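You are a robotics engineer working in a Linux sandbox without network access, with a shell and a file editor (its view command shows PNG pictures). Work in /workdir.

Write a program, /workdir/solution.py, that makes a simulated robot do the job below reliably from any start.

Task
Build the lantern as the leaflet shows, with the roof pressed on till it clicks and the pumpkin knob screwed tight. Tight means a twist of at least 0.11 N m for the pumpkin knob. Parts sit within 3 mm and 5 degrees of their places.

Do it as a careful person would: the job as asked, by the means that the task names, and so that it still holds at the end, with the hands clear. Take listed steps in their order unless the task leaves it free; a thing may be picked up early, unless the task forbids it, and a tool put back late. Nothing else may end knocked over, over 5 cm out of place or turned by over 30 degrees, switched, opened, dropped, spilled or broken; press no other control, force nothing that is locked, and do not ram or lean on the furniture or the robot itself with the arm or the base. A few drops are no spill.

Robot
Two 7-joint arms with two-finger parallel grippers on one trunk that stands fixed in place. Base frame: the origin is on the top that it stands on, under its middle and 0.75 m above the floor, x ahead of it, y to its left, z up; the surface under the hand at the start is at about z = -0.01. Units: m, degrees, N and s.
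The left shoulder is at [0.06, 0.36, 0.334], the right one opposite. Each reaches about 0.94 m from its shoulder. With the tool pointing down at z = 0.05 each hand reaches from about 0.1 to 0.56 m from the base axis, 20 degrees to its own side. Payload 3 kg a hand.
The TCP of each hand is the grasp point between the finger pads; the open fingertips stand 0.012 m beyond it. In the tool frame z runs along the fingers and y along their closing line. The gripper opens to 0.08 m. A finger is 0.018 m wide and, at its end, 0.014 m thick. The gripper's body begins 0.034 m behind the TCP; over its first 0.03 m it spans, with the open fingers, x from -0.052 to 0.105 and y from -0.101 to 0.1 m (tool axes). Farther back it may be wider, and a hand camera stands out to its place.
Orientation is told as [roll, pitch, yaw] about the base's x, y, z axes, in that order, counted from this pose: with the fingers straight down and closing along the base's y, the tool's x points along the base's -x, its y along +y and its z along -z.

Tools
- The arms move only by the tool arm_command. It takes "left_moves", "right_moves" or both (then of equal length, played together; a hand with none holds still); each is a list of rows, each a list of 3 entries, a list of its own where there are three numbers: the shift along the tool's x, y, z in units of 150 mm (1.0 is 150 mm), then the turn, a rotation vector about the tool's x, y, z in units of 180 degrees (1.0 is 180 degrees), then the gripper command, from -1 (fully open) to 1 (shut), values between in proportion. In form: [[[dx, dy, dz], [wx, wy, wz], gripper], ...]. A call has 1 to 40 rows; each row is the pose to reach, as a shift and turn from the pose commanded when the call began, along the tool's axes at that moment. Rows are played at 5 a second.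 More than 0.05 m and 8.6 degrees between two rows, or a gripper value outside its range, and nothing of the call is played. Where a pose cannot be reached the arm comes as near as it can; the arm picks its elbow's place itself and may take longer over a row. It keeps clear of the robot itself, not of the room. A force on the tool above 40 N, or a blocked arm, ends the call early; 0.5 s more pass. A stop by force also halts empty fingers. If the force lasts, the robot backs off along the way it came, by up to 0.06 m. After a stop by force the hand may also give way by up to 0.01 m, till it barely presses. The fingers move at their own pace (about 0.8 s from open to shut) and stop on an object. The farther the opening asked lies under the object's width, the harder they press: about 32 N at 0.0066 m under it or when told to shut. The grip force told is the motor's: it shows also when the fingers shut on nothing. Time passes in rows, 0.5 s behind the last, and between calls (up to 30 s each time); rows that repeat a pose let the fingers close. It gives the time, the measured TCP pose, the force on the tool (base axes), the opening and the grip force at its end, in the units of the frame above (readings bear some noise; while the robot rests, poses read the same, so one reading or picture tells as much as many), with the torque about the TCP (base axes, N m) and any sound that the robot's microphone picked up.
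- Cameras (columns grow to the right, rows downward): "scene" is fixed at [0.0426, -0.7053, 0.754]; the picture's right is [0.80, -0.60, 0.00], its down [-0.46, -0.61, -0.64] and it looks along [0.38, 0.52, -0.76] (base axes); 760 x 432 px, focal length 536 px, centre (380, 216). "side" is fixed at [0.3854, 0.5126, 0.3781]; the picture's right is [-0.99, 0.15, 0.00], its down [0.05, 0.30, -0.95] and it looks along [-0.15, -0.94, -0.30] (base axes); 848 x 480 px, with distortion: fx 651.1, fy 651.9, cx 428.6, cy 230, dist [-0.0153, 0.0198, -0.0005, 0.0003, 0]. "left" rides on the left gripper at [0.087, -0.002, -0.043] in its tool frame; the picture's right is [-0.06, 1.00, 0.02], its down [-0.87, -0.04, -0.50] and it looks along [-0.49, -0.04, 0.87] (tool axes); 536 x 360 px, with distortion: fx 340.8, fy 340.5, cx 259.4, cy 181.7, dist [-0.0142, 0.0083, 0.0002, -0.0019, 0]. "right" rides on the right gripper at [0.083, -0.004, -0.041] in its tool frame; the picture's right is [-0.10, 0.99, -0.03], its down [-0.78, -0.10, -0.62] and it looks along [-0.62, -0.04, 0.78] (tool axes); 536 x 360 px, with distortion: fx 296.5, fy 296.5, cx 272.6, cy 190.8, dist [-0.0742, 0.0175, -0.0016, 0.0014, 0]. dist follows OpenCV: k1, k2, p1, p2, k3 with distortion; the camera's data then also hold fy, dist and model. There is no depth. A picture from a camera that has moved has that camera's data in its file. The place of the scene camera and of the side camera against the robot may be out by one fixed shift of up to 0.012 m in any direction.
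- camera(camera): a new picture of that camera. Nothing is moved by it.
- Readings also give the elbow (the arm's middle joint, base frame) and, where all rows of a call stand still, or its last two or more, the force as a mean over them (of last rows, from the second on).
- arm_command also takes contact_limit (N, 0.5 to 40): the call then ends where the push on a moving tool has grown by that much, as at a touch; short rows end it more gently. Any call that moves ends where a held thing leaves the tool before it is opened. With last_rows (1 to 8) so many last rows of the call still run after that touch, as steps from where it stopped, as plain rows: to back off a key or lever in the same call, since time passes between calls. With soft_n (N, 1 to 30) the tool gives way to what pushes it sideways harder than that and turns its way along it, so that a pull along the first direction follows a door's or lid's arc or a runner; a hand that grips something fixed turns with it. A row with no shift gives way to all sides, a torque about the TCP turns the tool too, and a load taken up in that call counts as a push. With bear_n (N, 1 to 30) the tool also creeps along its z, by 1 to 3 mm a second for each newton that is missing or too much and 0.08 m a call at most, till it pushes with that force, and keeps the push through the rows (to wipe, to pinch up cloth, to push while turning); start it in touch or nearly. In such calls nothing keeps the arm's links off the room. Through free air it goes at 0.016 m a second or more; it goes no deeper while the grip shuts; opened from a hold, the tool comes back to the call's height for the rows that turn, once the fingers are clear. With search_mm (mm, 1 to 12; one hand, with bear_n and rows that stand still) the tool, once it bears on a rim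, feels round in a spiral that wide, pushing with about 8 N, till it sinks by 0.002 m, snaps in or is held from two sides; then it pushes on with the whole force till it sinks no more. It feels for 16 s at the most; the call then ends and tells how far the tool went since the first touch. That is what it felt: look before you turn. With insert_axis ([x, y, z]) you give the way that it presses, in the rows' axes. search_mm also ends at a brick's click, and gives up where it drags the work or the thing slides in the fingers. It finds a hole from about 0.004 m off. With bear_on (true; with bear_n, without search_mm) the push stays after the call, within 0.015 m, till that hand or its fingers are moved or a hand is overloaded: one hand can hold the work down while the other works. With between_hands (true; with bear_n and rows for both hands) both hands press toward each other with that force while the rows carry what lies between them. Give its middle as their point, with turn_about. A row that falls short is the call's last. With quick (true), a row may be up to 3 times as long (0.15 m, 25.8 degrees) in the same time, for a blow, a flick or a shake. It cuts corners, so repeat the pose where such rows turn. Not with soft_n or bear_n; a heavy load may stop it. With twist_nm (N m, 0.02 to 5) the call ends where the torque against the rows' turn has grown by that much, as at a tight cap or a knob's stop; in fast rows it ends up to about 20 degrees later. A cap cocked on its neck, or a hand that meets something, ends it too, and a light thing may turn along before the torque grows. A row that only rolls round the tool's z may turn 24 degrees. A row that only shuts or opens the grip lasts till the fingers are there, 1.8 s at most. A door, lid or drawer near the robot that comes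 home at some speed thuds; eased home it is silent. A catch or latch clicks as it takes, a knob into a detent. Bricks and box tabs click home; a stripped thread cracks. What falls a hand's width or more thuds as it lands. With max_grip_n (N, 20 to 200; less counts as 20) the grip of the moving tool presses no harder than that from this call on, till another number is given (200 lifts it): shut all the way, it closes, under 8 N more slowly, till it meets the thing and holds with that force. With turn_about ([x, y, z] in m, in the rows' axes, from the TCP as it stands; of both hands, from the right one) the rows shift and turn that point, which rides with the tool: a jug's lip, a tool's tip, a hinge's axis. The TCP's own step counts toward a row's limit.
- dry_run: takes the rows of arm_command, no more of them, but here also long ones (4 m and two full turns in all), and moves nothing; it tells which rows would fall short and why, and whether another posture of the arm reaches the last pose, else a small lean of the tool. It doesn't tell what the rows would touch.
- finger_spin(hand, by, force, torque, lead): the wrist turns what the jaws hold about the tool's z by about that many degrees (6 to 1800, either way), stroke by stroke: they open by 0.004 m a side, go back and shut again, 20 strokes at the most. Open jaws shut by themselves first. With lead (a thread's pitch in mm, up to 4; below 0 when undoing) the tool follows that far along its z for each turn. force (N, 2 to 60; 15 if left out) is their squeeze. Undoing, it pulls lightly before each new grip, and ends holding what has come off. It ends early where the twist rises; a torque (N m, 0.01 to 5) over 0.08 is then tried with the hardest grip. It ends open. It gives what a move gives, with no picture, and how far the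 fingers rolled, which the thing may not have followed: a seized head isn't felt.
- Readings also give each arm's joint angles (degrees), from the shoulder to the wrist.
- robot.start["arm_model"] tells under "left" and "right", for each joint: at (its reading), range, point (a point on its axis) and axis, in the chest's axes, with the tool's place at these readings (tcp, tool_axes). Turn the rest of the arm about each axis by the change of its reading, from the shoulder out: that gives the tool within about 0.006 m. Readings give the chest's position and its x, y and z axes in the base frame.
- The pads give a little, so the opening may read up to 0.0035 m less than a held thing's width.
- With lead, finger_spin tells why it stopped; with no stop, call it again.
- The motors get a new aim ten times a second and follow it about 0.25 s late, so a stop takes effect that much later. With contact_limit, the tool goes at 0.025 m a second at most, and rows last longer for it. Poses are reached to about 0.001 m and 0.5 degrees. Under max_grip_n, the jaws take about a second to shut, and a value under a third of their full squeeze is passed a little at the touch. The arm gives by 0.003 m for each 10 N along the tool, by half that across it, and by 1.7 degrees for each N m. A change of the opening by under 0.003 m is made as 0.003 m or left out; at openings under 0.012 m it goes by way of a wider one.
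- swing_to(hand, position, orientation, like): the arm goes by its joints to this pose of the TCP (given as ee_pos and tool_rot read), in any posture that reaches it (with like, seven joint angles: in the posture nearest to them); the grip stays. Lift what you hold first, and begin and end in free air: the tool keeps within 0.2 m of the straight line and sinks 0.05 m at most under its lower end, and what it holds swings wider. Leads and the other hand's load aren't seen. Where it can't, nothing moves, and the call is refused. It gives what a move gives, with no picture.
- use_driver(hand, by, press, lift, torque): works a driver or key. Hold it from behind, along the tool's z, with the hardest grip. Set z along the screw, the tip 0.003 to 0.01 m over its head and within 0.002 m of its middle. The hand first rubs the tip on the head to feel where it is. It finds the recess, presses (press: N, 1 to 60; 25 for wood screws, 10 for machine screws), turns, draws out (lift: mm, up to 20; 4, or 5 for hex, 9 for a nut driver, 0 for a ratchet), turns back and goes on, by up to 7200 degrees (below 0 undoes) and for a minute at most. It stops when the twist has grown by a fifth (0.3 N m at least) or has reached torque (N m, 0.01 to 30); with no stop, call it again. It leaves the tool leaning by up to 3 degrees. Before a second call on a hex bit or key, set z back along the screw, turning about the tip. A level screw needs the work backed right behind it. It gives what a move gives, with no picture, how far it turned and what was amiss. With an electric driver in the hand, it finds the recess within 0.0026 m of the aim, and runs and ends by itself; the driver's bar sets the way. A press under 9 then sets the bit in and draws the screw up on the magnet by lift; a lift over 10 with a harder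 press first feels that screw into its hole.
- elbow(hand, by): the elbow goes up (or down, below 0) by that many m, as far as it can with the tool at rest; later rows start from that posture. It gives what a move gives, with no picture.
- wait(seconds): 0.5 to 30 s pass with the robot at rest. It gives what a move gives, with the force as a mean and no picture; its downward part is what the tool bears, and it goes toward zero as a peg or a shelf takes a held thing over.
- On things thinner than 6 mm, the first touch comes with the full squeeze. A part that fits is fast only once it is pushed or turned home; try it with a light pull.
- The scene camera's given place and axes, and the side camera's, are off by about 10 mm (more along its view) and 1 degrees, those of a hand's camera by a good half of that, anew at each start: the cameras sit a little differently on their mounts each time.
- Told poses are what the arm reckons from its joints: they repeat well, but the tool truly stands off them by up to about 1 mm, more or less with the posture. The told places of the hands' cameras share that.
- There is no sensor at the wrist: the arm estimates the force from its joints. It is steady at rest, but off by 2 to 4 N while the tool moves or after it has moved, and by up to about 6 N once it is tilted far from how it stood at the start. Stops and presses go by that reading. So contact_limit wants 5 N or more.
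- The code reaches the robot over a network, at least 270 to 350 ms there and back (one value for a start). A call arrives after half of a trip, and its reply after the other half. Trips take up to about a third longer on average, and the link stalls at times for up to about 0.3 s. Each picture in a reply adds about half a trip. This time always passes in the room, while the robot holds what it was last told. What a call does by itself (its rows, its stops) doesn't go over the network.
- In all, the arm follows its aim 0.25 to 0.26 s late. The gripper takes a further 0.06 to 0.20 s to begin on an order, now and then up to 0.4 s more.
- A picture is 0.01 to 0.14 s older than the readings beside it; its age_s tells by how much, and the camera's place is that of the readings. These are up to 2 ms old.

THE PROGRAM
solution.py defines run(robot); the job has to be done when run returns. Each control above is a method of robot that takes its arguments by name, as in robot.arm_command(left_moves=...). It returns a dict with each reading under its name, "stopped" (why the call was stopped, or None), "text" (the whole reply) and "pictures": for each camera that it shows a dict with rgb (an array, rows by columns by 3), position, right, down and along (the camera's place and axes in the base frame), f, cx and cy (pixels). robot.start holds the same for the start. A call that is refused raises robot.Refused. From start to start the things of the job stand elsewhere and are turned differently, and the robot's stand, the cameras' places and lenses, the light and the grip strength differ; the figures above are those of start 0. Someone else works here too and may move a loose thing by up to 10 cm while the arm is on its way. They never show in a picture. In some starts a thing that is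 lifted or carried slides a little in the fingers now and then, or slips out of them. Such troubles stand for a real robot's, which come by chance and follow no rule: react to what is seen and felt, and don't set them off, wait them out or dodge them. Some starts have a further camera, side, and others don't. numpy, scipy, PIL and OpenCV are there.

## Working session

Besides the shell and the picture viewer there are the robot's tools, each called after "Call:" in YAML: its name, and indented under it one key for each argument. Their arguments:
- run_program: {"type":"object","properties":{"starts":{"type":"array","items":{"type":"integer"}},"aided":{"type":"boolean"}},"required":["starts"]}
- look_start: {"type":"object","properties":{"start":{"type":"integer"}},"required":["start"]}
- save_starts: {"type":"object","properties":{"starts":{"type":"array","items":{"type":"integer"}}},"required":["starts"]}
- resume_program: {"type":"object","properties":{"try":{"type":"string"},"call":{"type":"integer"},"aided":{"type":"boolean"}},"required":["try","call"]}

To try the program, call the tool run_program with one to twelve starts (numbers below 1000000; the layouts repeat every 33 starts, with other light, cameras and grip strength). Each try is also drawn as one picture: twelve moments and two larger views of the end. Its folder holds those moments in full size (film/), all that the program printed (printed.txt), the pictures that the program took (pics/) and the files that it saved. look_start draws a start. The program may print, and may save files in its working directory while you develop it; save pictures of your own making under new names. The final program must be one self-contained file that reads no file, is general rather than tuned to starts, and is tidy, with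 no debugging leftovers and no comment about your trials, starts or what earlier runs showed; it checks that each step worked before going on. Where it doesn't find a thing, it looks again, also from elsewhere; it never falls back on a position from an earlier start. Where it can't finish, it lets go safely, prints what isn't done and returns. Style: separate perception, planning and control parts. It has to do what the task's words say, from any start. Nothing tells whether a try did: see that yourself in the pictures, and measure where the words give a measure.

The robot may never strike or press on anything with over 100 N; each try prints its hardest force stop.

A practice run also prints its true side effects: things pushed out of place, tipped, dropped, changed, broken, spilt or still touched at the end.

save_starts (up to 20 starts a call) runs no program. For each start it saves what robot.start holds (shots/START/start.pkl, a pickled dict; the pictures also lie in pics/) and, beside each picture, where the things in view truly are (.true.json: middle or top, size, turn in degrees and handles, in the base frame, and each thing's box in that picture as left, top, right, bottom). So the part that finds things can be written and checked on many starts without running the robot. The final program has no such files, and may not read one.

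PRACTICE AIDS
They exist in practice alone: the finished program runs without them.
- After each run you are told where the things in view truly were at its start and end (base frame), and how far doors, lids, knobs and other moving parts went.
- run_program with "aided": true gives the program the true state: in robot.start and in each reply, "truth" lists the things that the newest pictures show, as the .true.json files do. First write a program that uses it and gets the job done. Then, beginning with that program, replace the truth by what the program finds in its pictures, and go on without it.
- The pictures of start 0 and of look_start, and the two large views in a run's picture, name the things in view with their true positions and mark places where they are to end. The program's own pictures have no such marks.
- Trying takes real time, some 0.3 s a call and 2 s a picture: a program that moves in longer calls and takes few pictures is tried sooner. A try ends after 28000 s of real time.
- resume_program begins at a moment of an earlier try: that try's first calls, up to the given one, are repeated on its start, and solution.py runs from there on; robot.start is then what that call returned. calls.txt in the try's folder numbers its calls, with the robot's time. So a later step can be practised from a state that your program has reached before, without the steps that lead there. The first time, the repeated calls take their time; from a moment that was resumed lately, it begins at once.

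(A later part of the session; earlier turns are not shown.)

```bash
cd /workdir && cat src/44_builder.py
```

```text
def rim_of(name):
    """Points round the part's foot, in its frame."""
    half = SHAPES[name].high
    return np.array([(half[0], 0, 0), (-half[0], 0, 0), (0, half[1], 0), (0, -half[1], 0)])


def nearest_alike(name, place, now):
    """Of the poses in which the part looks as it does in the place, the one nearest to its present pose."""
    spin = yaw_of(inverse(place) @ now)
    return place @ pose(rot=turn(2, spin - wrap(spin, 2 * np.pi / SYMMETRY[name]) * (SYMMETRY[name] < 24)))


class Builder:
    """The steps of the job."""

    RUN_UP = nudge(spread(6, 6, 0, 1.5, 1.5, 2))
    POISE, PROBE = 0.0025, 0.004
    MOST_STEPS, MOST_SWEEPS = 140, 25  # for each part, and for the whole job
    AIMS = [nudge(spread(x, y, 0, yaw=yaw)) for x, y, yaw in
            ((0, 0, 0), (0, 0, 0), (0, 0.5, 0), (0, -0.5, 0), (0.7, 0, 0), (-0.7, 0, 0), (0, 0, 0.8), (0, 0, -0.8))]

    def __init__(self, robot):
        self.rig, self.scene = Rig(robot), Scene()
        self.planner = Planner(self.rig.arms, self.scene)
        self.mover = Mover(self.rig, self.scene, self.planner)
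        self.watcher = Watcher(self.mover)
        self.done, self.fast, self.drags, self.tries = [], set(), 0, 0
        self.stopovers, self.upper_side = [], UP

    def holding(self, hand, width):
        return max(width - 0.005, 0.4 * width) < self.rig.width(hand) < width + 0.0025

    def check_grip(self, hand, name):
        if not self.holding(hand, self.scene.held_width):
            self.mover.note(hand)
            DEBUG("slip", name, self)
            self.scene.lose(name)
            self.rig.grip(hand, opening_for(self.scene.held_width))
            raise Setback(f"the {name} slipped out of the fingers")

    def confirm(self, hands, *names):
        """Looks at the parts. What has moved is noted for a search, and the step starts afresh."""
        scene = self.scene
        for name in self.watcher.look(hands, *names):
            if name == names[0] and scene.excuse and scene.belief.parents[name] not in ("grip", "table"):
                scene.lose(name)
            scene.miss(name)
            scene.excuse = min(scene.excuse + 0.5, 1)
            raise Setback(f"the {name} was not where it had been")

    def check_way(self, hand, planned, *poses):
        if not self.rig.can_go(hand, *poses):
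            self.planner.refused[hand].append(planned)
            raise Setback(f"the {hand} arm cannot go on from this posture")

    def approach(self, move):
        """Brings the fingers to the part, with two looks at it on the way in. Tells whether nothing was in the way."""
        rig, scene, hand, name = self.rig, self.scene, move.hand, move.name
        rig.grip(hand, opening_for(move.width))
        planned = scene.place(name) @ move.grasp
        offered = scene.held(other(hand))
        measure = self.watcher.look if offered and scene.excuse else self.confirm
        if not offered:
            self.mover.travel(hand, move.postures)
        elif not self.mover.visit(hand, move.postures[:1]):
            self.planner.refused[hand].append(planned)
            raise NoWay(f"the {hand} hand finds no way to the other")
        for distance in (NEAR, 0):
            measure([hand], name)
            tool = scene.place(name) @ move.grasp
            if gap(tool, planned)[0] > 0.008 or gap(tool, planned)[1] > 12 * DEG:
                raise Setback(f"the {name} has shifted")
            if distance:
                self.check_way(hand, planned, backed(tool, distance), tool)
            elbow = rig.elbow(hand)
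            touched = rig.go(hand, backed(tool, distance), step=0.005, contact_limit=10)
            if touched or scene.caution < 1 and np.linalg.norm(rig.elbow(hand) - elbow) > 0.12:
                self.planner.refused[hand].append(planned)
                return False
        return True

    def touch_down(self, hand):
        """Lowers the hand by a millimetre at a time until it bears on something. Tells whether it does."""
        rig, forces = self.rig, []
        while len(forces) < 2 * HOVER / MM:
            rig.go(hand, shifted(rig.aim[hand], -MM * UP), hold=3)
            forces.append(rig.force(hand)[2])
            if forces[-1] > forces[0] + 2.5:
                return True
        return False

    def seize(self, move):
        """Closes the fingers on a part or, for a move with no width, sets their tips on it."""
        rig, hand = self.rig, move.hand
        if self.approach(move):
            rig.grip(hand, 0)
            if self.holding(hand, move.width) if move.width else self.touch_down(hand):
                return
            rig.grip(hand, opening_for(move.width))
        rig.go(hand, backed(rig.aim[hand], 2 * NEAR))
        self.scene.miss(move.name)
        raise Setback(f"the {hand} hand did not get hold of the {move.name}")

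    def pick(self, move):
        self.seize(move)
        self.upper_side = self.scene.place(move.name)[2, :3]
        self.scene.take(move.hand, move.name, move.grasp, move.width)
        raised = shifted(self.rig.aim[move.hand], HOP * UP)
        self.rig.go(move.hand, raised, backed(raised, APPROACH - HOP), step=0.008)
        self.scene.caution, self.tries = 1.0, 0
        self.check_grip(move.hand, move.name)

    def hand_over(self, give, take):
        """Passes the held part into the other hand."""
        rig, scene, name = self.rig, self.scene, give.name
        self.mover.travel(give.hand, give.postures[::-1])
        self.check_grip(give.hand, name)
        scene.unsettle(name)
        self.watcher.look([give.hand], name)
        scene.unsettle(name, 0.5)
        self.seize(take)
        scene.take(take.hand, name, inverse(scene.place(name)) @ rig.aim[take.hand], take.width)
        self.tries = 0
        rig.grip(give.hand, opening_for(give.width))
        rig.go(give.hand, backed(rig.aim[give.hand], APPROACH), step=0.008)

    def let_go(self, move):
        self.rig.grip(move.hand, min(move.width + 0.013, opening_for(move.width)))
        raised = shifted(self.rig.aim[move.hand], HOP * UP)
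        self.rig.go(move.hand, raised, backed(raised, RETREAT))

    def drag(self, move):
        """Slides a part over the table, together with what it stands in."""
        rig, scene, hand = self.rig, self.scene, move.hand
        carrier, shift = scene.base_of(move.name), (move.place - scene.place(move.name))[:3, 3]
        self.seize(move)
        self.drags += 1
        start = rig.tool(hand)
        rig.go(hand, shifted(rig.aim[hand], shift), step=0.003, contact_limit=22)
        scene.belief.poses[carrier] = shifted(scene.belief.poses[carrier], (rig.tool(hand) - start)[:3, 3] * (1, 1, 0))
        for part in scene.belief.children(carrier):
            scene.unsettle(part)
        self.let_go(move)
        scene.caution = 1.0
        if carrier == move.name:
            scene.lose(carrier)
        else:
            self.confirm([hand], move.name)

    def put_aside(self, move):
        """Sets the held part on the table."""
        rig, scene, hand, name = self.rig, self.scene, move.hand, move.name
        self.mover.travel(hand, move.postures)
        self.check_grip(hand, name)
        self.check_way(hand, move.place @ move.grasp, move.place @ move.grasp)
        scene.unsettle(name)
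        self.watcher.look([hand], name)
        tool = move.place @ scene.grasp(name)
        if not rig.go(hand, shifted(tool, 0.02 * UP), shifted(tool, 0.005 * UP), step=0.005, contact_limit=10):
            rig.go(hand, tool, step=0.001, contact_limit=10)
        scene.leave(name, "table", inverse(scene.belief.place("table")) @ move.place)
        if name in scene.fallen:
            scene.miss(name)
        self.let_go(move)

    def watch_joint(self, move):
        """Brings the other hand's camera to where it sees the part meet its seat from a second side."""
        mouth = shifted(move.place, (HANDLING[move.name].entry + self.POISE) * UP)
        tool, arm = mouth @ move.grasp, self.rig.arms[move.hand]
        own_side = unit(tool[:3, 0] * (1, 1, 0))
        rolls = np.outer(STROKE if move.name == "knob" else 0, np.eye(7)[6])
        poised = arm.follow(move.postures[-1:], tool[None])[0] + rolls
        helper, busy = other(move.hand), np.vstack([self.rig.joints(move.hand), move.postures, poised])
        rise = {"candle": 0.5, "roof": 0.25, "knob": 0.25}.get(move.name, 0.45)
        targets = apply(mouth, rim_of(move.name) * (0.5 if move.name == "roof" else 1))

        def wish(outward):
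            return 4 * ramp(abs(outward @ own_side), 0.45, 1) + 5 * ramp(abs(outward[:, 2] - rise), 0.1, 0.6)

        postures = self.planner.viewpoints(helper, self.rig.joints(helper), busy, targets, 0.19, wish)
        return [move.hand] + [helper] * self.mover.visit(helper, postures)

    def misfit(self, name, height=0.0, offset=pose()):
        """The pose at that height over the part's seat, and the way from the rim of its foot to there."""
        now = self.scene.belief.place(name)
        goal = nearest_alike(name, shifted(self.scene.seat(name) @ offset, height * UP), now)
        return goal, apply(goal, rim_of(name)) - apply(now, rim_of(name))

    def heights(self, name):
        """How high the rim of the part's foot is over its seat."""
        return -self.misfit(name)[1][:, 2]

    def seated(self, name):
        goal, off = self.misfit(name)
        return (np.hypot(*off.mean(0)[:2]) < 2.5 * MM and self.heights(name).mean() < 2.5 * MM
                and gap(goal, self.scene.belief.place(name))[1] < 4.5 * DEG)

    def review(self, hand, name, eyes, slip):
        """Measures the held part and the one that takes it afresh."""
        self.check_grip(hand, name)
        self.scene.unsettle(name, slip)
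        self.scene.unsettle(SEATS[name][0], 0.2 * slip)
        self.confirm(eyes, name, SEATS[name][0])

    def line_up(self, hand, name, eyes, offset):
        """Poises the part just over its seat. Each try runs up the same way, so that the joints' friction repeats."""
        rig, height = self.rig, HANDLING[name].entry + self.POISE
        for attempt in range(7):
            goal, off = self.misfit(name, height + 0.004 * (attempt == 0), offset)
            DEBUG("misfit", name, off)
            if attempt > 1 and np.hypot(*off.T[:2]).max() < (0.16 + 0.03 * attempt) * MM and abs(off[:, 2]).max() < MM:
                return
            tool = goal @ inverse(self.scene.belief.place(name)) @ rig.aim[hand]
            tool = blend(rig.aim[hand], tool, 1 if attempt < 2 or abs(off).max() > 1.5 * MM else 0.65)
            run_up = shifted(tool @ self.RUN_UP, 0.016 * UP)
            if rig.go(hand, run_up, shifted(tool, 0.008 * UP), tool, step=0.005, hold=2, contact_limit=12):
                rig.go(hand, shifted(rig.aim[hand], HOP * UP), step=0.005)
                raise Setback(f"the {name} met something on the way to its seat")
            self.review(hand, name, eyes, 0.1)

    def sink(self, hand, name, height, **options):
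        return self.rig.go(hand, shifted(self.rig.aim[hand], (height - self.heights(name).mean()) * UP), **options)

    def insert(self, hand, name, eyes):
        """Brings the held part into its seat, and tells whether it could. Later tries aim a little to the sides."""
        rig, entry = self.rig, HANDLING[name].entry
        drive_home = {"roof": self.press, "knob": self.start_thread}.get(name, self.lower)
        for offset in self.AIMS:
            self.line_up(hand, name, eyes, offset)
            poised = rig.aim[hand]
            self.sink(hand, name, entry - self.PROBE, step=0.002, hold=2)
            self.review(hand, name, eyes, 0.5)
            DEBUG("depth", name, self.misfit(name, entry)[1])
            if self.heights(name).max() < entry - 1.5 * MM and drive_home(hand, name, eyes):
                return True
            rig.go(hand, shifted(poised, 0.004 * UP), step=0.004)
            self.review(hand, name, eyes, 1)
        return False

    def lower(self, hand, name, eyes):
        """Slides the part down its seat. Tells whether it got there."""
        for _ in range(4):
            before = self.heights(name).mean()
            if not self.sink(hand, name, 0.7 * MM, step=0.004, contact_limit=14):
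                return True
            self.review(hand, name, eyes, 1)
            if self.heights(name).mean() > before - 0.003:
                break
        return self.heights(name).max() < 0.002

    def press(self, hand, name, eyes):
        """Presses the roof on, harder and harder. Tells whether it clicked."""
        rig = self.rig
        rig.clicked = False
        seated = shifted(rig.aim[hand], -self.heights(name).mean() * UP)
        for depth in np.arange(0.002, 0.016, 0.002):
            if rig.go(hand, shifted(seated, -depth * UP), step=0.002, hold=2) or rig.clicked:
                break
        rig.go(hand, shifted(rig.aim[hand], rig.force(hand)[2] * rig.GIVE * UP), step=0.003)
        if rig.clicked:
            self.fast.add(name)
        return rig.clicked

    def start_thread(self, hand, name, eyes):
        """Gives the knob its first turn."""
        axis = pose(self.scene.belief.place(name)[:3, 3])
        return not self.rig.go(hand, axis @ pose(rot=turn(2, STROKE[-1])) @ inverse(axis) @ self.rig.aim[hand])

    def stroke(self, hand, name, eyes, middle):
        """Turns the knob on by one grip, in short steps near its seat. Tells whether the lantern turned along."""
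        rig, scene, height = self.rig, self.scene, max(self.heights(name).mean(), 0)
        angles = STROKE if height < 2.2 * MM else STROKE[[0, -1]]
        heights = height + LEAD * (angles - angles[0]) * (4 if height > 4.8 * MM else 1)
        tools = pose(scene.seat(name)[:3, 3] + np.outer(heights, UP), turn(2, angles)) @ middle
        rig.grip(hand, opening_for(WIDTHS[name]))
        rig.go(hand, tools[0])
        rig.grip(hand, 0)
        if not self.holding(hand, WIDTHS[name]):
            raise Setback(f"the {name} came off its stud")
        for tool, angle in zip(tools[1:], np.diff(angles)):
            rig.go(hand, tool, hold=2)
            scene.lower(name, -LEAD * angle)
            along = scene.turned_along(self.watcher.views(*eyes), angle)
            DEBUG("stroke", self.heights(name)[:1], round(along / DEG, 1), rig.reading[hand + "_torque"][2])
            if along < -3 * DEG:
                return True
        return False

    def screw(self, move, eyes):
        """Runs the knob down and on until the whole lantern turns with it, or the fingers slip round it.

        Either takes at least twice the twist that is asked for.
        """
        yaw = yaw_of(move.place @ move.grasp @ pose(rot=TOOL_DOWN))
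        middle = upright(0, 0, 0, yaw) @ plain_grasp(move.name)
        for _ in range(28):
            if self.stroke(move.hand, move.name, eyes, middle):
                break
        if self.heights(move.name).mean() < 2 * MM:
            self.fast.add(move.name)

    def fit(self, move):
        """Takes the held part to its seat and leaves it there; a knob that is on its stud is screwed on."""
        scene, hand, name = self.scene, move.hand, move.name
        (carrier, local), planned = SEATS[name], move.place @ move.grasp
        self.mover.travel(hand, move.postures)
        self.check_way(hand, planned, planned)
        eyes = self.watch_joint(move)
        if scene.held(hand):
            self.review(hand, name, eyes, 1)
            if not self.insert(hand, name, eyes):
                self.planner.refused[hand].append(planned)
                raise Setback(f"the {name} does not go into its seat")
            scene.leave(name, carrier, shifted(local, self.heights(name).mean() * (name == "knob") * UP))
        else:
            self.confirm(eyes, name)
        try:
            if name == "knob":
                self.screw(move, eyes)
        finally:
            self.let_go(move)
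        self.confirm(eyes, name)
        if not self.finished(name):
            raise Setback(f"the {name} is not seated")
        self.done.append(name)

    def finished(self, name):
        DEBUG("seated", name, self.misfit(name)[1])
        return self.seated(name) and (name in self.fast or name not in ("roof", "knob"))

    def unload(self, hand):
        """Sets down a part that cannot be fitted: a pane in the holder, anything else as it lay before."""
        scene, planner, name = self.scene, self.planner, self.scene.held(hand)
        move = (planner.stopover(hand, scene.free_slots() if name in PANES else [], [pose()])
                or planner.stopover(hand, planner.free_spots(name), [laid_down(name, pose(), self.upper_side)]))
        if move:
            scene.fallen.add(name)
            self.put_aside(move)
        else:
            scene.dare_more()

    def deliver(self, hand, name):
        """Fits the held part or, where the grasp is not right for that, sets it down or hands it over."""
        scene, planner, move = self.scene, self.planner, None
        self.check_grip(hand, name)
        if self.tries > (4 if name in PANES else 2):
            scene.fallen.add(name)
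        if scene.held_width == WIDTHS[name]:
            move = planner.set_down(hand, name, WIDTHS[name], scene.grasp(name), scene.seat(name), True)
        if price(move) > 8 or self.stopovers or name in scene.fallen:
            spots, self.stopovers = [] if name in PANES else self.stopovers + planner.free_spots(name), []
            if aside := planner.stopover(hand, spots, attitudes(name, scene.grasp(name))):
                return self.put_aside(aside)
            if name not in ("roof", "knob") and (meeting := planner.handover(hand, name)):
                DEBUG("plan", "handover", *meeting)
                return self.hand_over(*meeting)
        if not move:
            self.unload(hand)
            raise Setback(f"the {hand} hand cannot bring the {name} to its seat")
        self.tries += 1
        return self.fit(move)

    def rework(self, name):
        """Has another look at a part that has been left in its seat, and sets right what is amiss."""
        scene, planner = self.scene, self.planner
        scene.unsettle(name)
        scene.miss(name)
        self.watcher.relocate("frame")
        if self.finished(name):
            self.done.append(name)
        elif name == "knob" and (move := planner.return_to(name)):
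            self.fit(move)
        elif name == "roof" and name in self.fast and (move := planner.retrieve(name)):
            self.seize(move)
            self.press(move.hand, name, [move.hand])
            self.let_go(move)
        else:
            self.fetch(name)

    def fetch(self, name):
        """Picks the part up, or first makes room for that."""
        scene, planner = self.scene, self.planner
        if self.drags < 10 and (shove := planner.shove(name)):
            DEBUG("plan", "shove", shove)
            return self.drag(shove)
        move = planner.transfer(name, scene.place(name), scene.seat(name))
        relay = planner.relay(name) if price(move) > 4 and name not in PANES else None
        self.stopovers = [relay.place] if price(relay) + 1 < price(move) else []
        move = relay if self.stopovers else move
        if not move and planner.transfer(name, None, scene.seat(name)):
            move = planner.retrieve(name)
        DEBUG("plan", name, move, relay)
        if move:
            return self.pick(move)
        if scene.caution:
            scene.dare_more()
        else:
            self.watcher.survey()
            if name in scene.fallen:
                scene.miss(name)
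        raise Setback(f"neither hand has room to get the {name} to its seat")

    def advance(self, name):
        """Does the next thing that brings the part nearer to its seat."""
        scene = self.scene
        hand = next(filter(scene.held, HANDS), None)
        if not scene.mapped:
            self.watcher.survey()
        elif scene.missing:
            self.watcher.relocate(scene.missing[0])
        elif hand:
            self.deliver(hand, name)
        elif scene.belief.parents[name] == SEATS[name][0]:
            self.rework(name)
        else:
            self.fetch(name)

    def mount(self, name):
        """Works on one part until it is in its seat. Tells whether it got there."""
        self.drags = self.scene.excuse = 0
        for _ in range(self.MOST_STEPS):
            DEBUG("step", name, self)
            try:
                self.advance(name)
            except Setback as setback:
                print("Setback:", setback)
            if name in self.done or self.watcher.sweeps >= self.MOST_SWEEPS:
                break
        return name in self.done

    def check_candle(self):
        """Fits the candle again if later work has upset it. Tells whether it is in its seat."""
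        if "candle" not in self.scene.unseen and self.seated("candle"):
            return True
        print("Setback: the candle may have left its seat")
        self.done.remove("candle")
        self.scene.lose("candle")
        return self.mount("candle")

    def build(self):
        for hand in HANDS:
            tool = self.rig.aim[hand]
            self.rig.go(hand, shifted(tool, max(0.42 - tool[2, 3], 0) * UP), step=0.03)
        for name in SEATS:
            if not self.mount(name) or name in PANES and not self.check_candle():
                break

    def retire(self):
        """Sets down what is still in a hand and takes both hands clear of the work."""
        for hand in filter(self.scene.held, 3 * HANDS):
            with suppress(Setback):
                self.unload(hand)
        for hand in HANDS:
            with suppress(Setback):
                self.mover.draw_back(hand)


def run(robot):
    builder = Builder(robot)
    try:
        builder.build()
    except Exception as error:
        print("The work had to stop:", repr(error))
    builder.retire()
    left_over = [name for name in SEATS if name not in builder.done]
    print("Not fitted: " + ", ".join(left_over) if left_over else "The lantern is built.")
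```

```bash
cd /workdir && cat src/30_space.py && sed -n 540,600p runs/056_start379/printed.txt | cut -c1-260
```

```text
# ======================================================================================
# PLANNING
# ======================================================================================

def crowding(room, least, plenty):
    """A cost that is 0 with plenty of room, 1 with the least, and infinite below that."""
    return np.where(room < least, np.inf, ramp(room, plenty, least) ** 2)


def best_of_each(index, cost, count):
    """Positions of the cheapest finite entries for each value of the index."""
    order = np.lexsort((cost, index))
    rank = np.arange(len(order)) - np.searchsorted(index[order], index[order])
    return order[(rank < count) & np.isfinite(cost[order])]


def joint_steps(start, end, step=3 * DEG):
    return np.linspace(start, end, int(abs(end - start).max() / step) + 2)


class Space:
    """Where one arm can go with its load, among points on the things and fixed balls of the robot."""

    PLENTY = 0.04

    def __init__(self, arm, opening, load, points, level, fixed, keep_out):
        self.arm, self.level, self.fixed, self.keep_out = arm, level, fixed, keep_out
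        self.tool_balls, self.guard = np.vstack([arm.gripper(opening), *load]), arm.guard(opening)
        self.tree = cKDTree(points, balanced_tree=False)
        self.top = points[:, 2].max(initial=level)

    def gaps(self, balls):
        """The gap between each ball and the table with the things on it. The fingertips may graze the table."""
        gaps = np.minimum(balls[..., 2] - balls[..., 3] - self.level + 0.002 * (balls[..., 3] < 0.01), self.PLENTY)
        low = balls[..., 2] - balls[..., 3] < self.top + self.PLENTY
        for chosen in (low & (balls[..., 3] < 0.025), low & (balls[..., 3] >= 0.025)):
            if chosen.any():
                near = balls[chosen]
                distance = self.tree.query(near[:, :3], eps=0.02,
                                           distance_upper_bound=near[:, 3].max() + self.PLENTY)[0]
                gaps[chosen] = np.minimum(gaps[chosen], distance - near[:, 3])
        return gaps

    def hand_room(self, tools):
        """The gap round the hand. The small balls are the fingertips, which need less of it."""
        balls = carried(tools, self.tool_balls)
        return np.min([(self.gaps(balls) * np.where(balls[..., 3] < 0.01, 3, 1)).min(-1),
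                       between(balls, np.vstack([self.fixed, self.arm.foot])),
                       2 * outside(carried(tools, self.guard), self.keep_out)], axis=0)

    def arm_room(self, q):
        """The gap between the links and everything else, the arm's own hand included."""
        balls = self.arm.balls(q)
        links = balls[..., :Arm.LINK_BALLS, :]
        shoulder, forearm, wrist = links[..., :7, :], links[..., 15:, :], balls[..., 20:, :]
        return np.min([self.gaps(links[..., 7:, :]).min(-1), between(links, self.fixed),
                       between(forearm, self.arm.foot), outside(forearm, self.keep_out),
                       between(wrist, shoulder),
                       (np.minimum(balls[..., :2] - FENCE[0], FENCE[1] - balls[..., :2])
                        - balls[..., 3:]).min((-1, -2))], axis=0)

    def awkwardness(self, q, roll=0.0):
        """The cost of a posture by itself; the last joint is to have that much roll to spare."""
        margins = np.minimum(q - self.arm.low, self.arm.high - q)
        margins[..., 6] -= roll
        return (crowding(margins, 1.5 * DEG, 20 * DEG).sum(-1) + crowding(-q[..., 3], 33 * DEG, 60 * DEG)
                + 0.25 * (q[..., 2] ** 2 + q[..., 4] ** 2) + 0.2 * ramp(margins[..., 6], 90 * DEG, 0))

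    def reach(self, tracks, roll=0.0):
        """The cost of each track of tool poses, and the postures along it."""
        room = self.hand_room(tracks[:, -1])
        room[room > 0] = self.hand_room(tracks[room > 0]).min(1)
        crowded = 2 * crowding(room, 0.002, 0.025)
        live = np.flatnonzero(np.isfinite(crowded))
        index, q = self.arm.solve(tracks[live, -1])
        eased = best_of_each(index, abs(q[:, 4]), 1)
        q = np.vstack([q, self.arm.untwisted(q[eased], tracks[live[index[eased]], -1])])
        index, cost = live[np.append(index, index[eased])], self.awkwardness(q, roll)
        costs, best = np.full(len(tracks), np.inf), np.zeros(tracks.shape[:2] + (7,))
        plain, rest = best_of_each(index, cost, 14), best_of_each(index, cost, 200)
        for tried in (plain, np.setdiff1d(rest, plain)[::2]):
            tried = tried[np.isinf(costs[index[tried]])]
            found, costs[found], best[found] = self._trace(tracks, index[tried], q[tried], roll)
        return costs + crowded, best

    def _trace(self, tracks, index, q, roll):
        """Follows the tracks back from postures at their ends: the index, cost and postures of the best for each."""
        postures, cost = np.repeat(q[:, None], tracks.shape[1], axis=1), np.zeros(len(q))
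        for k in reversed(range(tracks.shape[1])):
            q, reached = self.arm.follow(postures[:, k], tracks[index, k])
            here = self.awkwardness(q, roll) + crowding(self.arm_room(q), 0.012, self.PLENTY)
            postures[:, :k + 1], cost = q[:, None], np.maximum(cost, np.where(reached, here, np.inf))
            kept = best_of_each(index, cost, 6 if k else 1)
            index, cost, postures = index[kept], cost[kept], postures[kept]
        return index, cost, postures

    def swing_room(self, q):
        return np.minimum(self.arm_room(q), self.hand_room(self.arm.tool(q)))

    def route(self, start, goal, rng, avoided, *also):
        """Postures to swing through, past the avoided ones and ending with the goal; None where no way is found.

        The way is also clear in the further spaces that are given.
        """
        ends = np.array([start, goal])
        end_rooms = {space: space.swing_room(ends) - 0.002 for space in (self, *also)}

        def clear(q):
            away = np.linalg.norm(q[:, None] - ends, axis=2)
            wide = [np.linalg.norm(q - bad, axis=1) > 0.5 * np.linalg.norm(bad - ends, axis=1).min() for bad in avoided]
            return np.all(wide + [space.swing_room(q) >= np.minimum((rooms + 0.03 * away).min(1), 0.025)
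                                  for space, rooms in end_rooms.items()], axis=0)

        def joined(a, b):
            q = joint_steps(a, b)
            return bool(clear(q[len(q) // 8::len(q) // 4 + 1]).all() and clear(q).all())

        def grow(tree, stop):
            for path in tree[:1] + sorted(tree[1:], key=lambda path: np.linalg.norm(path[-1] - stop))[:3]:
                if joined(path[-1], stop):
                    tree.append(path + [stop])
                    return tree[-1]
            return None

        def shortened(path):
            onward = next((k for k in range(len(path) - 1, 1, -1) if joined(path[0], path[k])), 1)
            return path[onward:onward + 1] + (shortened(path[onward:]) if len(path) > onward + 1 else [])

        if joined(start, goal):
            return [goal]
        low, high = self.arm.low + 10 * DEG, self.arm.high - 10 * DEG
        high[3] = -45 * DEG
        trees = [[start]], [[goal]]  # the paths that have been found from either end
        for scatter in (10, 15, 20, 25, 30, 40, 50, 60, 10, 15, 20, 30, 40, 50):
            first, second = (rng.choice([path[-1] for path in tree], 60) for tree in trees)
            stops = first + rng.beta(0.6, 0.6, (60, 1)) * (second - first) + rng.normal(0, scatter * DEG, (60, 7))
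            stops = stops.clip(low, high)
            for stop in sorted(stops[clear(stops)], key=lambda q: np.linalg.norm(q - ends, axis=1).sum()):
                outbound, inbound = (grow(tree, stop) for tree in trees)
                if outbound and inbound:
                    return shortened(outbound + inbound[-2::-1])
        return None


def survey_poses(arm, phase):
    """Tool poses on a zigzag round the arm's foot, from the middle outward, looking down; each phase has its own."""
    bearings = arm.outward * (np.linspace(-75, 93, 13) + 5 * (phase // 2 % 3)) * DEG
    radial = turn(2, bearings)[:, :, 0]
    outer = ((np.arange(len(bearings)) + phase) % 2)[:, None]
    foot = arm.shoulder * (1, 1, 0)
    eyes, targets = foot + (0.26 + 0.07 * outer) * radial + 0.48 * UP, foot + (0.29 + 0.24 * outer) * radial
    over_table = (targets[:, 1] > TABLE[0, 1]) & (targets[:, 1] < TABLE[1, 1])
    return looking(eyes, targets, radial)[over_table] @ inverse(arm.bracket)


  #497 dry_run left {}
  #499 camera left cpu 234
  update *roof=148/155~7
  #500 arm_command left 972.2 [0.1, 0.16, 0.051] [0.0, 0.0, 135.1] q [  98   11  -39  167 -121   -8  -44]  F [-0.5, 0.5, -0.6] -0.1 g 0.0351 37.2 
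  #501 arm_command left 974.5 [0.0998, 0.1594, 0.0462] [0.0, 0.0, 135.1] q [  87   11  -28  167 -120   -6  -46]  F [5.1, 4.7, 27.6] -0.12 g 0.0351 36.6 {'stopped': "stopped in row 6 (left hand): the force on the tool changed by as much as was asked; the comman
  #502 arm_command left 976.0 [0.0998, 0.1594, 0.0465] [0.1, 0.0, 135.1] q [  87   11  -28  167 -120   -6  -46]  F [2.1, 0.7, -1.6] -0.12 g 0.0481 0.1 
  #503 arm_command left 978.5 [0.0999, 0.16, 0.1063] [0.2, 0.0, 135.1] q [ 162    7  -91  161 -158  -20    4]  F [-1.0, 0.5, -3.1] 0.05 g 0.0481 0.1 
STEP roof at 503 cpu 234
  #504 swing_to left 980.5 [0.1852, 0.0251, 0.1665] [16.2, 5.3, 170.8] q [ 149    9  -93  147 -137  -24    9] dq 2 F [0.7, 0.2, -1.7] -0.07 g 0.0481 0.1 
  #505 swing_to left 983.1 [0.328, -0.0967, 0.2324] [43.8, 18.6, -111.3] q [113   3 -46 138 -71  42   5] dq 1 F [-2.7, 0.2, -1.8] -0.08 g 0.0481 0.1 
  #506 swing_to left 985.7 [0.1266, 0.0537, 0.2984] [1.9, 53.9, -79.2] q [ 85  -2  -5 128  -2 108   0] dq 5 F [0.5, 1.2, 2.0] -0.05 g 0.0481 0.1 
  #508 camera left cpu 235
  #509 swing_to left 990.4 [0.2653, 0.1863, 0.2628] [-41.5, 48.2, -69.8] q [ 41  -3  -9 138  10 104 -22] dq 9 F [-2.1, -3.3, 1.0] -0.28 g 0.0481 0.1 
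  #511 camera left cpu 235
  find roof [0.98 0.98 0.98 0.88]
  #512 swing_to left 997.0 [0.1535, 0.1075, 0.1918] [-16.4, 45.5, -91.6] q [ 58  -3  11 146   1  85 -16] dq 11 F [0.2, 0.2, 1.2] -0.15 g 0.0481 0.2 
  #514 camera left cpu 237
  #515 swing_to left 1002.8 [0.0435, 0.1548, 0.4576] [0.2, 1.7, -150.3] q [119 -67 -12 148 -12 100 -38] dq 4 F [-0.9, -0.3, -1.2] -0.13 g 0.0481 0.0 
  #516 swing_to left 1005.3 [-0.085, 0.2444, 0.2679] [4.9, 63.5, 156.2] q [140 -33  39 164 -20  94 -35] dq 1 F [-0.5, 2.3, -0.2] -0.18 g 0.0481 0.1 
  #517 swing_to left 1007.5 [-0.0185, 0.1529, 0.158] [3.9, 71.1, -177.1] q [133   4  10 157 -36  87 -10] dq 11 F [-3.4, 1.3, 0.2] -0.12 g 0.0481 0.0 
  #519 camera left cpu 238
  find roof [0.97 0.97 0.97 0.97]
STEP roof at 519 cpu 239
  PLAN roof [('left', 'roof', 4.3, 35, [0.0, 0.0, 47.0], [0.0, 0.0, -1.0], [-67, 11, -30, -166, -125, 187, -77]), ('right', 'roof', 5.0, 35, [0.0, 0.0, 48.0], [-0.1, 0.1, -1.0], [96, 26, -8, -133, 39, 163, -83])]
  #520 arm_command left 1022.5 [-0.0185, 0.153, 0.1579] [3.8, 71.1, -177.4] q [133   4  10 157 -36  87 -10]  F [-3.4, 1.4, 0.1] -0.13 g 0.0481 0.1 
  #521 arm_command left 1023.6 [-0.0235, 0.1531, 0.1662] [3.8, 71.0, -177.4] q [134   3  10 156 -36  88 -11]  F [-0.2, 1.9, -0.1] -0.34 g 0.0481 0.2 
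  #522 swing_to left 1027.3 [-0.2945, 0.3306, 0.2889] [15.4, -8.0, -170.4] q [143 -43  40 160  13  50  -1] dq 1 F [0.6, -1.9, -1.9] -0.12 g 0.0481 0.1 
  #523 swing_to left 1031.5 [-0.2909, 0.5359, 0.4936] [-7.9, -83.6, -159.4] q [153 -64  64 141 148 -20 -90] dq 100 F [-5.0, -5.5, 2.2] -0.22 g 0.0481 0.0 
  #524 swing_to left 1034.1 [-0.1095, 0.1612, 0.4575] [-80.4, -31.7, -20.3] q [116 -77  45 165 151 -23 -48] dq 4 F [-3.9, -2.6, -1.4] 0.49 g 0.0481 0.0 
  #525 swing_to left 1036.9 [0.2067, 0.0376, 0.4229] [-63.0, 8.3, 40.0] q [ 62 -48  25 157 133 -17  -7] dq 3 F [-3.3, 0.6, -0.2] 0.25 g 0.0481 0.1 
  #526 swing_to left 1039.3 [0.2225, -0.093, 0.4234] [-65.3, -2.9, 49.9] q [  9 -38  72 131 142 -19  -7] dq 7 F [-2.7, 2.0, -0.1] 0.01 g 0.0481 0.0 
  #527 swing_to left 1041.8 [0.1006, 0.1599, 0.1322] [-0.1, 0.0, 105.1] q [-27  13 116 162 152 -27  40] dq 3 F [0.1, 0.4, 0.9] -0.04 g 0.0481 0.0 
  #529 camera left cpu 252
  update *roof=180/186~2
  #530 dry_run left {}
  #531 arm_command left 1047.6 [0.1008, 0.1597, 0.0776] [-0.1, -0.1, 105.0] q [ 23  12  70 164 135 -16  62]  F [-1.3, 1.0, -1.0] 0.01 g 0.0481 0.0 
  #533 camera left cpu 252
  update *roof=187/223~25
  #534 arm_command left 1052.1 [0.1006, 0.1602, 0.0473] [0.0, -0.1, 105.0] q [ 66  10  33 169 115  -6  89]  F [0.8, 0.4, 0.2] 0.11 g 0.0481 0.1 
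  #535 arm_command left 1054.0 [0.1005, 0.1603, 0.0473] [0.0, -0.1, 105.0] q [ 66  10  34 169 115  -6  89]  F [-0.3, 0.6, 4.3] 0.02 g 0.0351 36.9 
  #536 arm_command left 1057.3 [0.1004, 0.1601, 0.1327] [-0.1, -0.1, 105.0] q [-23  16 114 163 147 -28  47]  F [-1.0, 0.0, -1.7] -0.09 g 0.0351 36.9 
STEP roof at 536 cpu 252
  #537 swing_to right 1060.5 [0.3542, -0.7098, 0.739] [-0.2, -22.3, -49.9] q [-48 -18  -1  82  -1  93   0] dq 2 F [-1.2, 0.9, -1.3] -0.31 g 0.0801 0.0 
  #538 swing_to right 1063.3 [-0.0114, -0.7638, 0.9045] [0.1, -40.2, -99.9] q [-103  -10    2   51    1  100    0] dq 3 F [-1.1, 0.8, -1.4] 0.02 g 0.0801 0.1 
  #539 arm_command left 1064.7 [0.1002, 0.1459, 0.1461] [-0.1, -0.1, 105.0] q [-22  18 114 160 147 -32  46]  F [0.7, 1.0, -1.4] -0.1 g 0.0351 37.1 
  #540 swing_to right 1086.7 [-0.011, -0.7639, 0.9045] [0.1, -40.2, -99.9] q [-103  -10    2   51    1  100    0] dq 3 F [-1.1, 0.8, -1.3] 0.03 g 0.0801 0.1 
Setback: the left arm finds no way
STEP roof at 540 cpu 282
  #541 swing_to right 1096.7 [-0.011, -0.7639, 0.9045] [0.1, -40.2, -99.9] q [-103  -10    2   51    1  100    0] dq 3 F [-1.0, 0.9, -1.3] 0.02 g 0.0801 0.0 
  #542 swing_to right 1118.7 [-0.011, -0.7639, 0.9045] [0.1, -40.2, -99.9] q [-103  -10    2   51    1  100    0] dq 3 F [-1.0, 1.0, -1.3] 0.01 g 0.0801 0.0 
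Setback: the left arm finds no way
STEP roof at 542 cpu 309
  #543 swing_to right 1126.0 [-0.011, -0.7639, 0.9045] [0.1, -40.2, -99.9] q [-103  -10    2   51    1  100    0] dq 3 F [-1.1, 1.0, -1.3] 0.01 g 0.0801 0.1 
  #544 swing_to right 1148.7 [-0.011, -0.7639, 0.9045] [0.1, -40.2, -99.9] q [-103  -10    2   51    1  100    0] dq 3 F [-1.2, 1.1, -1.2] 0.02 g 0.0801 0.0 
Setback: the left arm finds no way
STEP roof at 544 cpu 337
  #545 swing_to right 1159.2 [-0.011, -0.7639, 0.9045] [0.1, -40.2, -99.9] q [-103  -10    2   51    1  100    0] dq 3 F [-1.1, 1.1, -1.3] 0.02 g 0.0801 0.1 
  #546 swing_to right 1179.2 [-0.011, -0.7639, 0.9045] [0.1, -40.2, -99.9] q [-103  -10    2   51    1  100    0] dq 3 F [-1.2, 1.2, -1.3] 0.02 g 0.0801 0.1 
Setback: the left arm finds no way
STEP roof at 546 cpu 361
  #547 swing_to right 1185.8 [-0.011, -0.7639, 0.9045] [0.1, -40.2, -99.9] q [-103  -10    2   51    1  100    0] dq 3 F [-1.2, 1.2, -1.3] 0.04 g 0.0801 0.0 
```

```bash
cd /workdir && grep -n -E "STEP|Setback|PLAN" runs/056_start379/printed.txt | sed -n 1,90p | cut -c1-330
```

```text
3:STEP candle at 2 cpu 0
55:STEP candle at 66 cpu 17
56:  PLAN candle [('left', 'candle', 4.4, 38, [0.0, 4.0, 46.0], [-0.0, -0.4, -0.9], [-79, 36, 0, -120, 83, 185, -73]), ('left', 'candle', 4.4, 38, [0.0, 4.0, 46.0], [-0.0, -0.4, -0.9], [-79, 36, 0, -120, 83, 185, -73])]
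69:STEP candle at 78 cpu 37
81:STEP candle at 89 cpu 37
82:  PLAN candle [('left', 'candle', 0.1, 38, [0.0, 0.0, 46.0], [0.0, 0.0, -1.0], [-59, 30, 2, -124, -2, 155, -41]), None]
95:STEP candle at 101 cpu 38
128:STEP yellow pane at 128 cpu 44
129:  PLAN yellow pane [('left', 'yellow', 4.3, 3, [-15.0, 0.0, 65.0], [0.5, -0.0, -0.9], [-56, 21, -12, -133, 22, 124, 11]), None]
141:STEP yellow pane at 139 cpu 47
188:STEP purple pane at 178 cpu 50
189:  PLAN purple pane [('left', 'purple', 3.0, 3, [-3.0, 0.0, 70.0], [0.5, -0.0, -0.9], [-89, 23, 25, -132, 8, 127, 27]), None]
201:STEP purple pane at 189 cpu 53
241:STEP green pane at 222 cpu 56
242:  PLAN green pane [('left', 'green', 4.6, 3, [-15.0, 0.0, 65.0], [0.5, 0.0, -0.9], [-71, 18, -3, -137, 15, 127, 191]), None]
258:STEP green pane at 237 cpu 58
299:STEP orange pane at 272 cpu 61
300:  PLAN orange pane [None, None]
301:Setback: neither hand has room to get the orange pane to its seat
302:STEP orange pane at 272 cpu 85
303:  PLAN orange pane [None, None]
304:Setback: neither hand has room to get the orange pane to its seat
305:STEP orange pane at 272 cpu 109
306:  PLAN orange pane [None, None]
355:Setback: neither hand has room to get the orange pane to its seat
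356:STEP orange pane at 339 cpu 148
357:  PLAN orange pane [('left', 'orange', 7.2, 3, [18.0, -0.0, 70.0], [-0.5, 0.0, -0.9], [-98, 6, 20, -158, -138, 163, 155]), None]
370:STEP orange pane at 351 cpu 156
421:STEP roof at 392 cpu 161
422:  PLAN roof [('left', 'roof', 2.9, 35, [0.0, 0.0, 49.0], [-0.3, 0.2, -0.9], [-63, 72, -13, -50, -7, 130, 67]), ('left', 'roof', 2.9, 35, [0.0, 0.0, 49.0], [-0.3, 0.2, -0.9], [-63, 72, -13, -50, -7, 130, 67])]
440:STEP roof at 409 cpu 172
449:STEP roof at 417 cpu 172
450:  PLAN roof [('left', 'roof', 1.7, 35, [0.0, 0.0, 47.0], [0.0, 0.0, -1.0], [-58, 78, -37, -43, 39, 112, 51]), None]
463:STEP roof at 429 cpu 176
477:Setback: the frame was not where it had been
478:STEP roof at 441 cpu 187
488:STEP roof at 451 cpu 192
498:Setback: the frame was not where it had been
499:STEP roof at 459 cpu 203
509:STEP roof at 469 cpu 207
519:Setback: the frame was not where it had been
520:STEP roof at 477 cpu 218
531:STEP roof at 488 cpu 223
547:STEP roof at 503 cpu 234
562:STEP roof at 519 cpu 239
563:  PLAN roof [('left', 'roof', 4.3, 35, [0.0, 0.0, 47.0], [0.0, 0.0, -1.0], [-67, 11, -30, -166, -125, 187, -77]), ('right', 'roof', 5.0, 35, [0.0, 0.0, 48.0], [-0.1, 0.1, -1.0], [96, 26, -8, -133, 39, 163, -83])]
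581:STEP roof at 536 cpu 252
586:Setback: the left arm finds no way
587:STEP roof at 540 cpu 282
590:Setback: the left arm finds no way
591:STEP roof at 542 cpu 309
594:Setback: the left arm finds no way
595:STEP roof at 544 cpu 337
598:Setback: the left arm finds no way
599:STEP roof at 546 cpu 361
602:Setback: the left arm finds no way
603:STEP roof at 548 cpu 384
606:Setback: the left arm finds no way
607:STEP roof at 550 cpu 406
610:Setback: the left arm finds no way
611:STEP roof at 552 cpu 428
614:Setback: the left arm finds no way
615:STEP roof at 554 cpu 452
618:Setback: the left arm finds no way
619:STEP roof at 556 cpu 477
622:Setback: the left arm finds no way
623:STEP roof at 558 cpu 502
626:Setback: the left arm finds no way
627:STEP roof at 560 cpu 525
630:Setback: the left arm finds no way
631:STEP roof at 562 cpu 547
634:Setback: the left arm finds no way
635:STEP roof at 564 cpu 570
638:Setback: the left arm finds no way
639:STEP roof at 566 cpu 593
642:Setback: the left arm finds no way
643:STEP roof at 568 cpu 615
646:Setback: the left arm finds no way
647:STEP roof at 570 cpu 637
650:Setback: the left arm finds no way
651:STEP roof at 572 cpu 663
654:Setback: the left arm finds no way
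655:STEP roof at 574 cpu 686
658:Setback: the left arm finds no way
659:STEP roof at 576 cpu 710
662:Setback: the left arm finds no way
663:STEP roof at 578 cpu 734
666:Setback: the left arm finds no way
667:STEP roof at 580 cpu 756
670:Setback: the left arm finds no way
```

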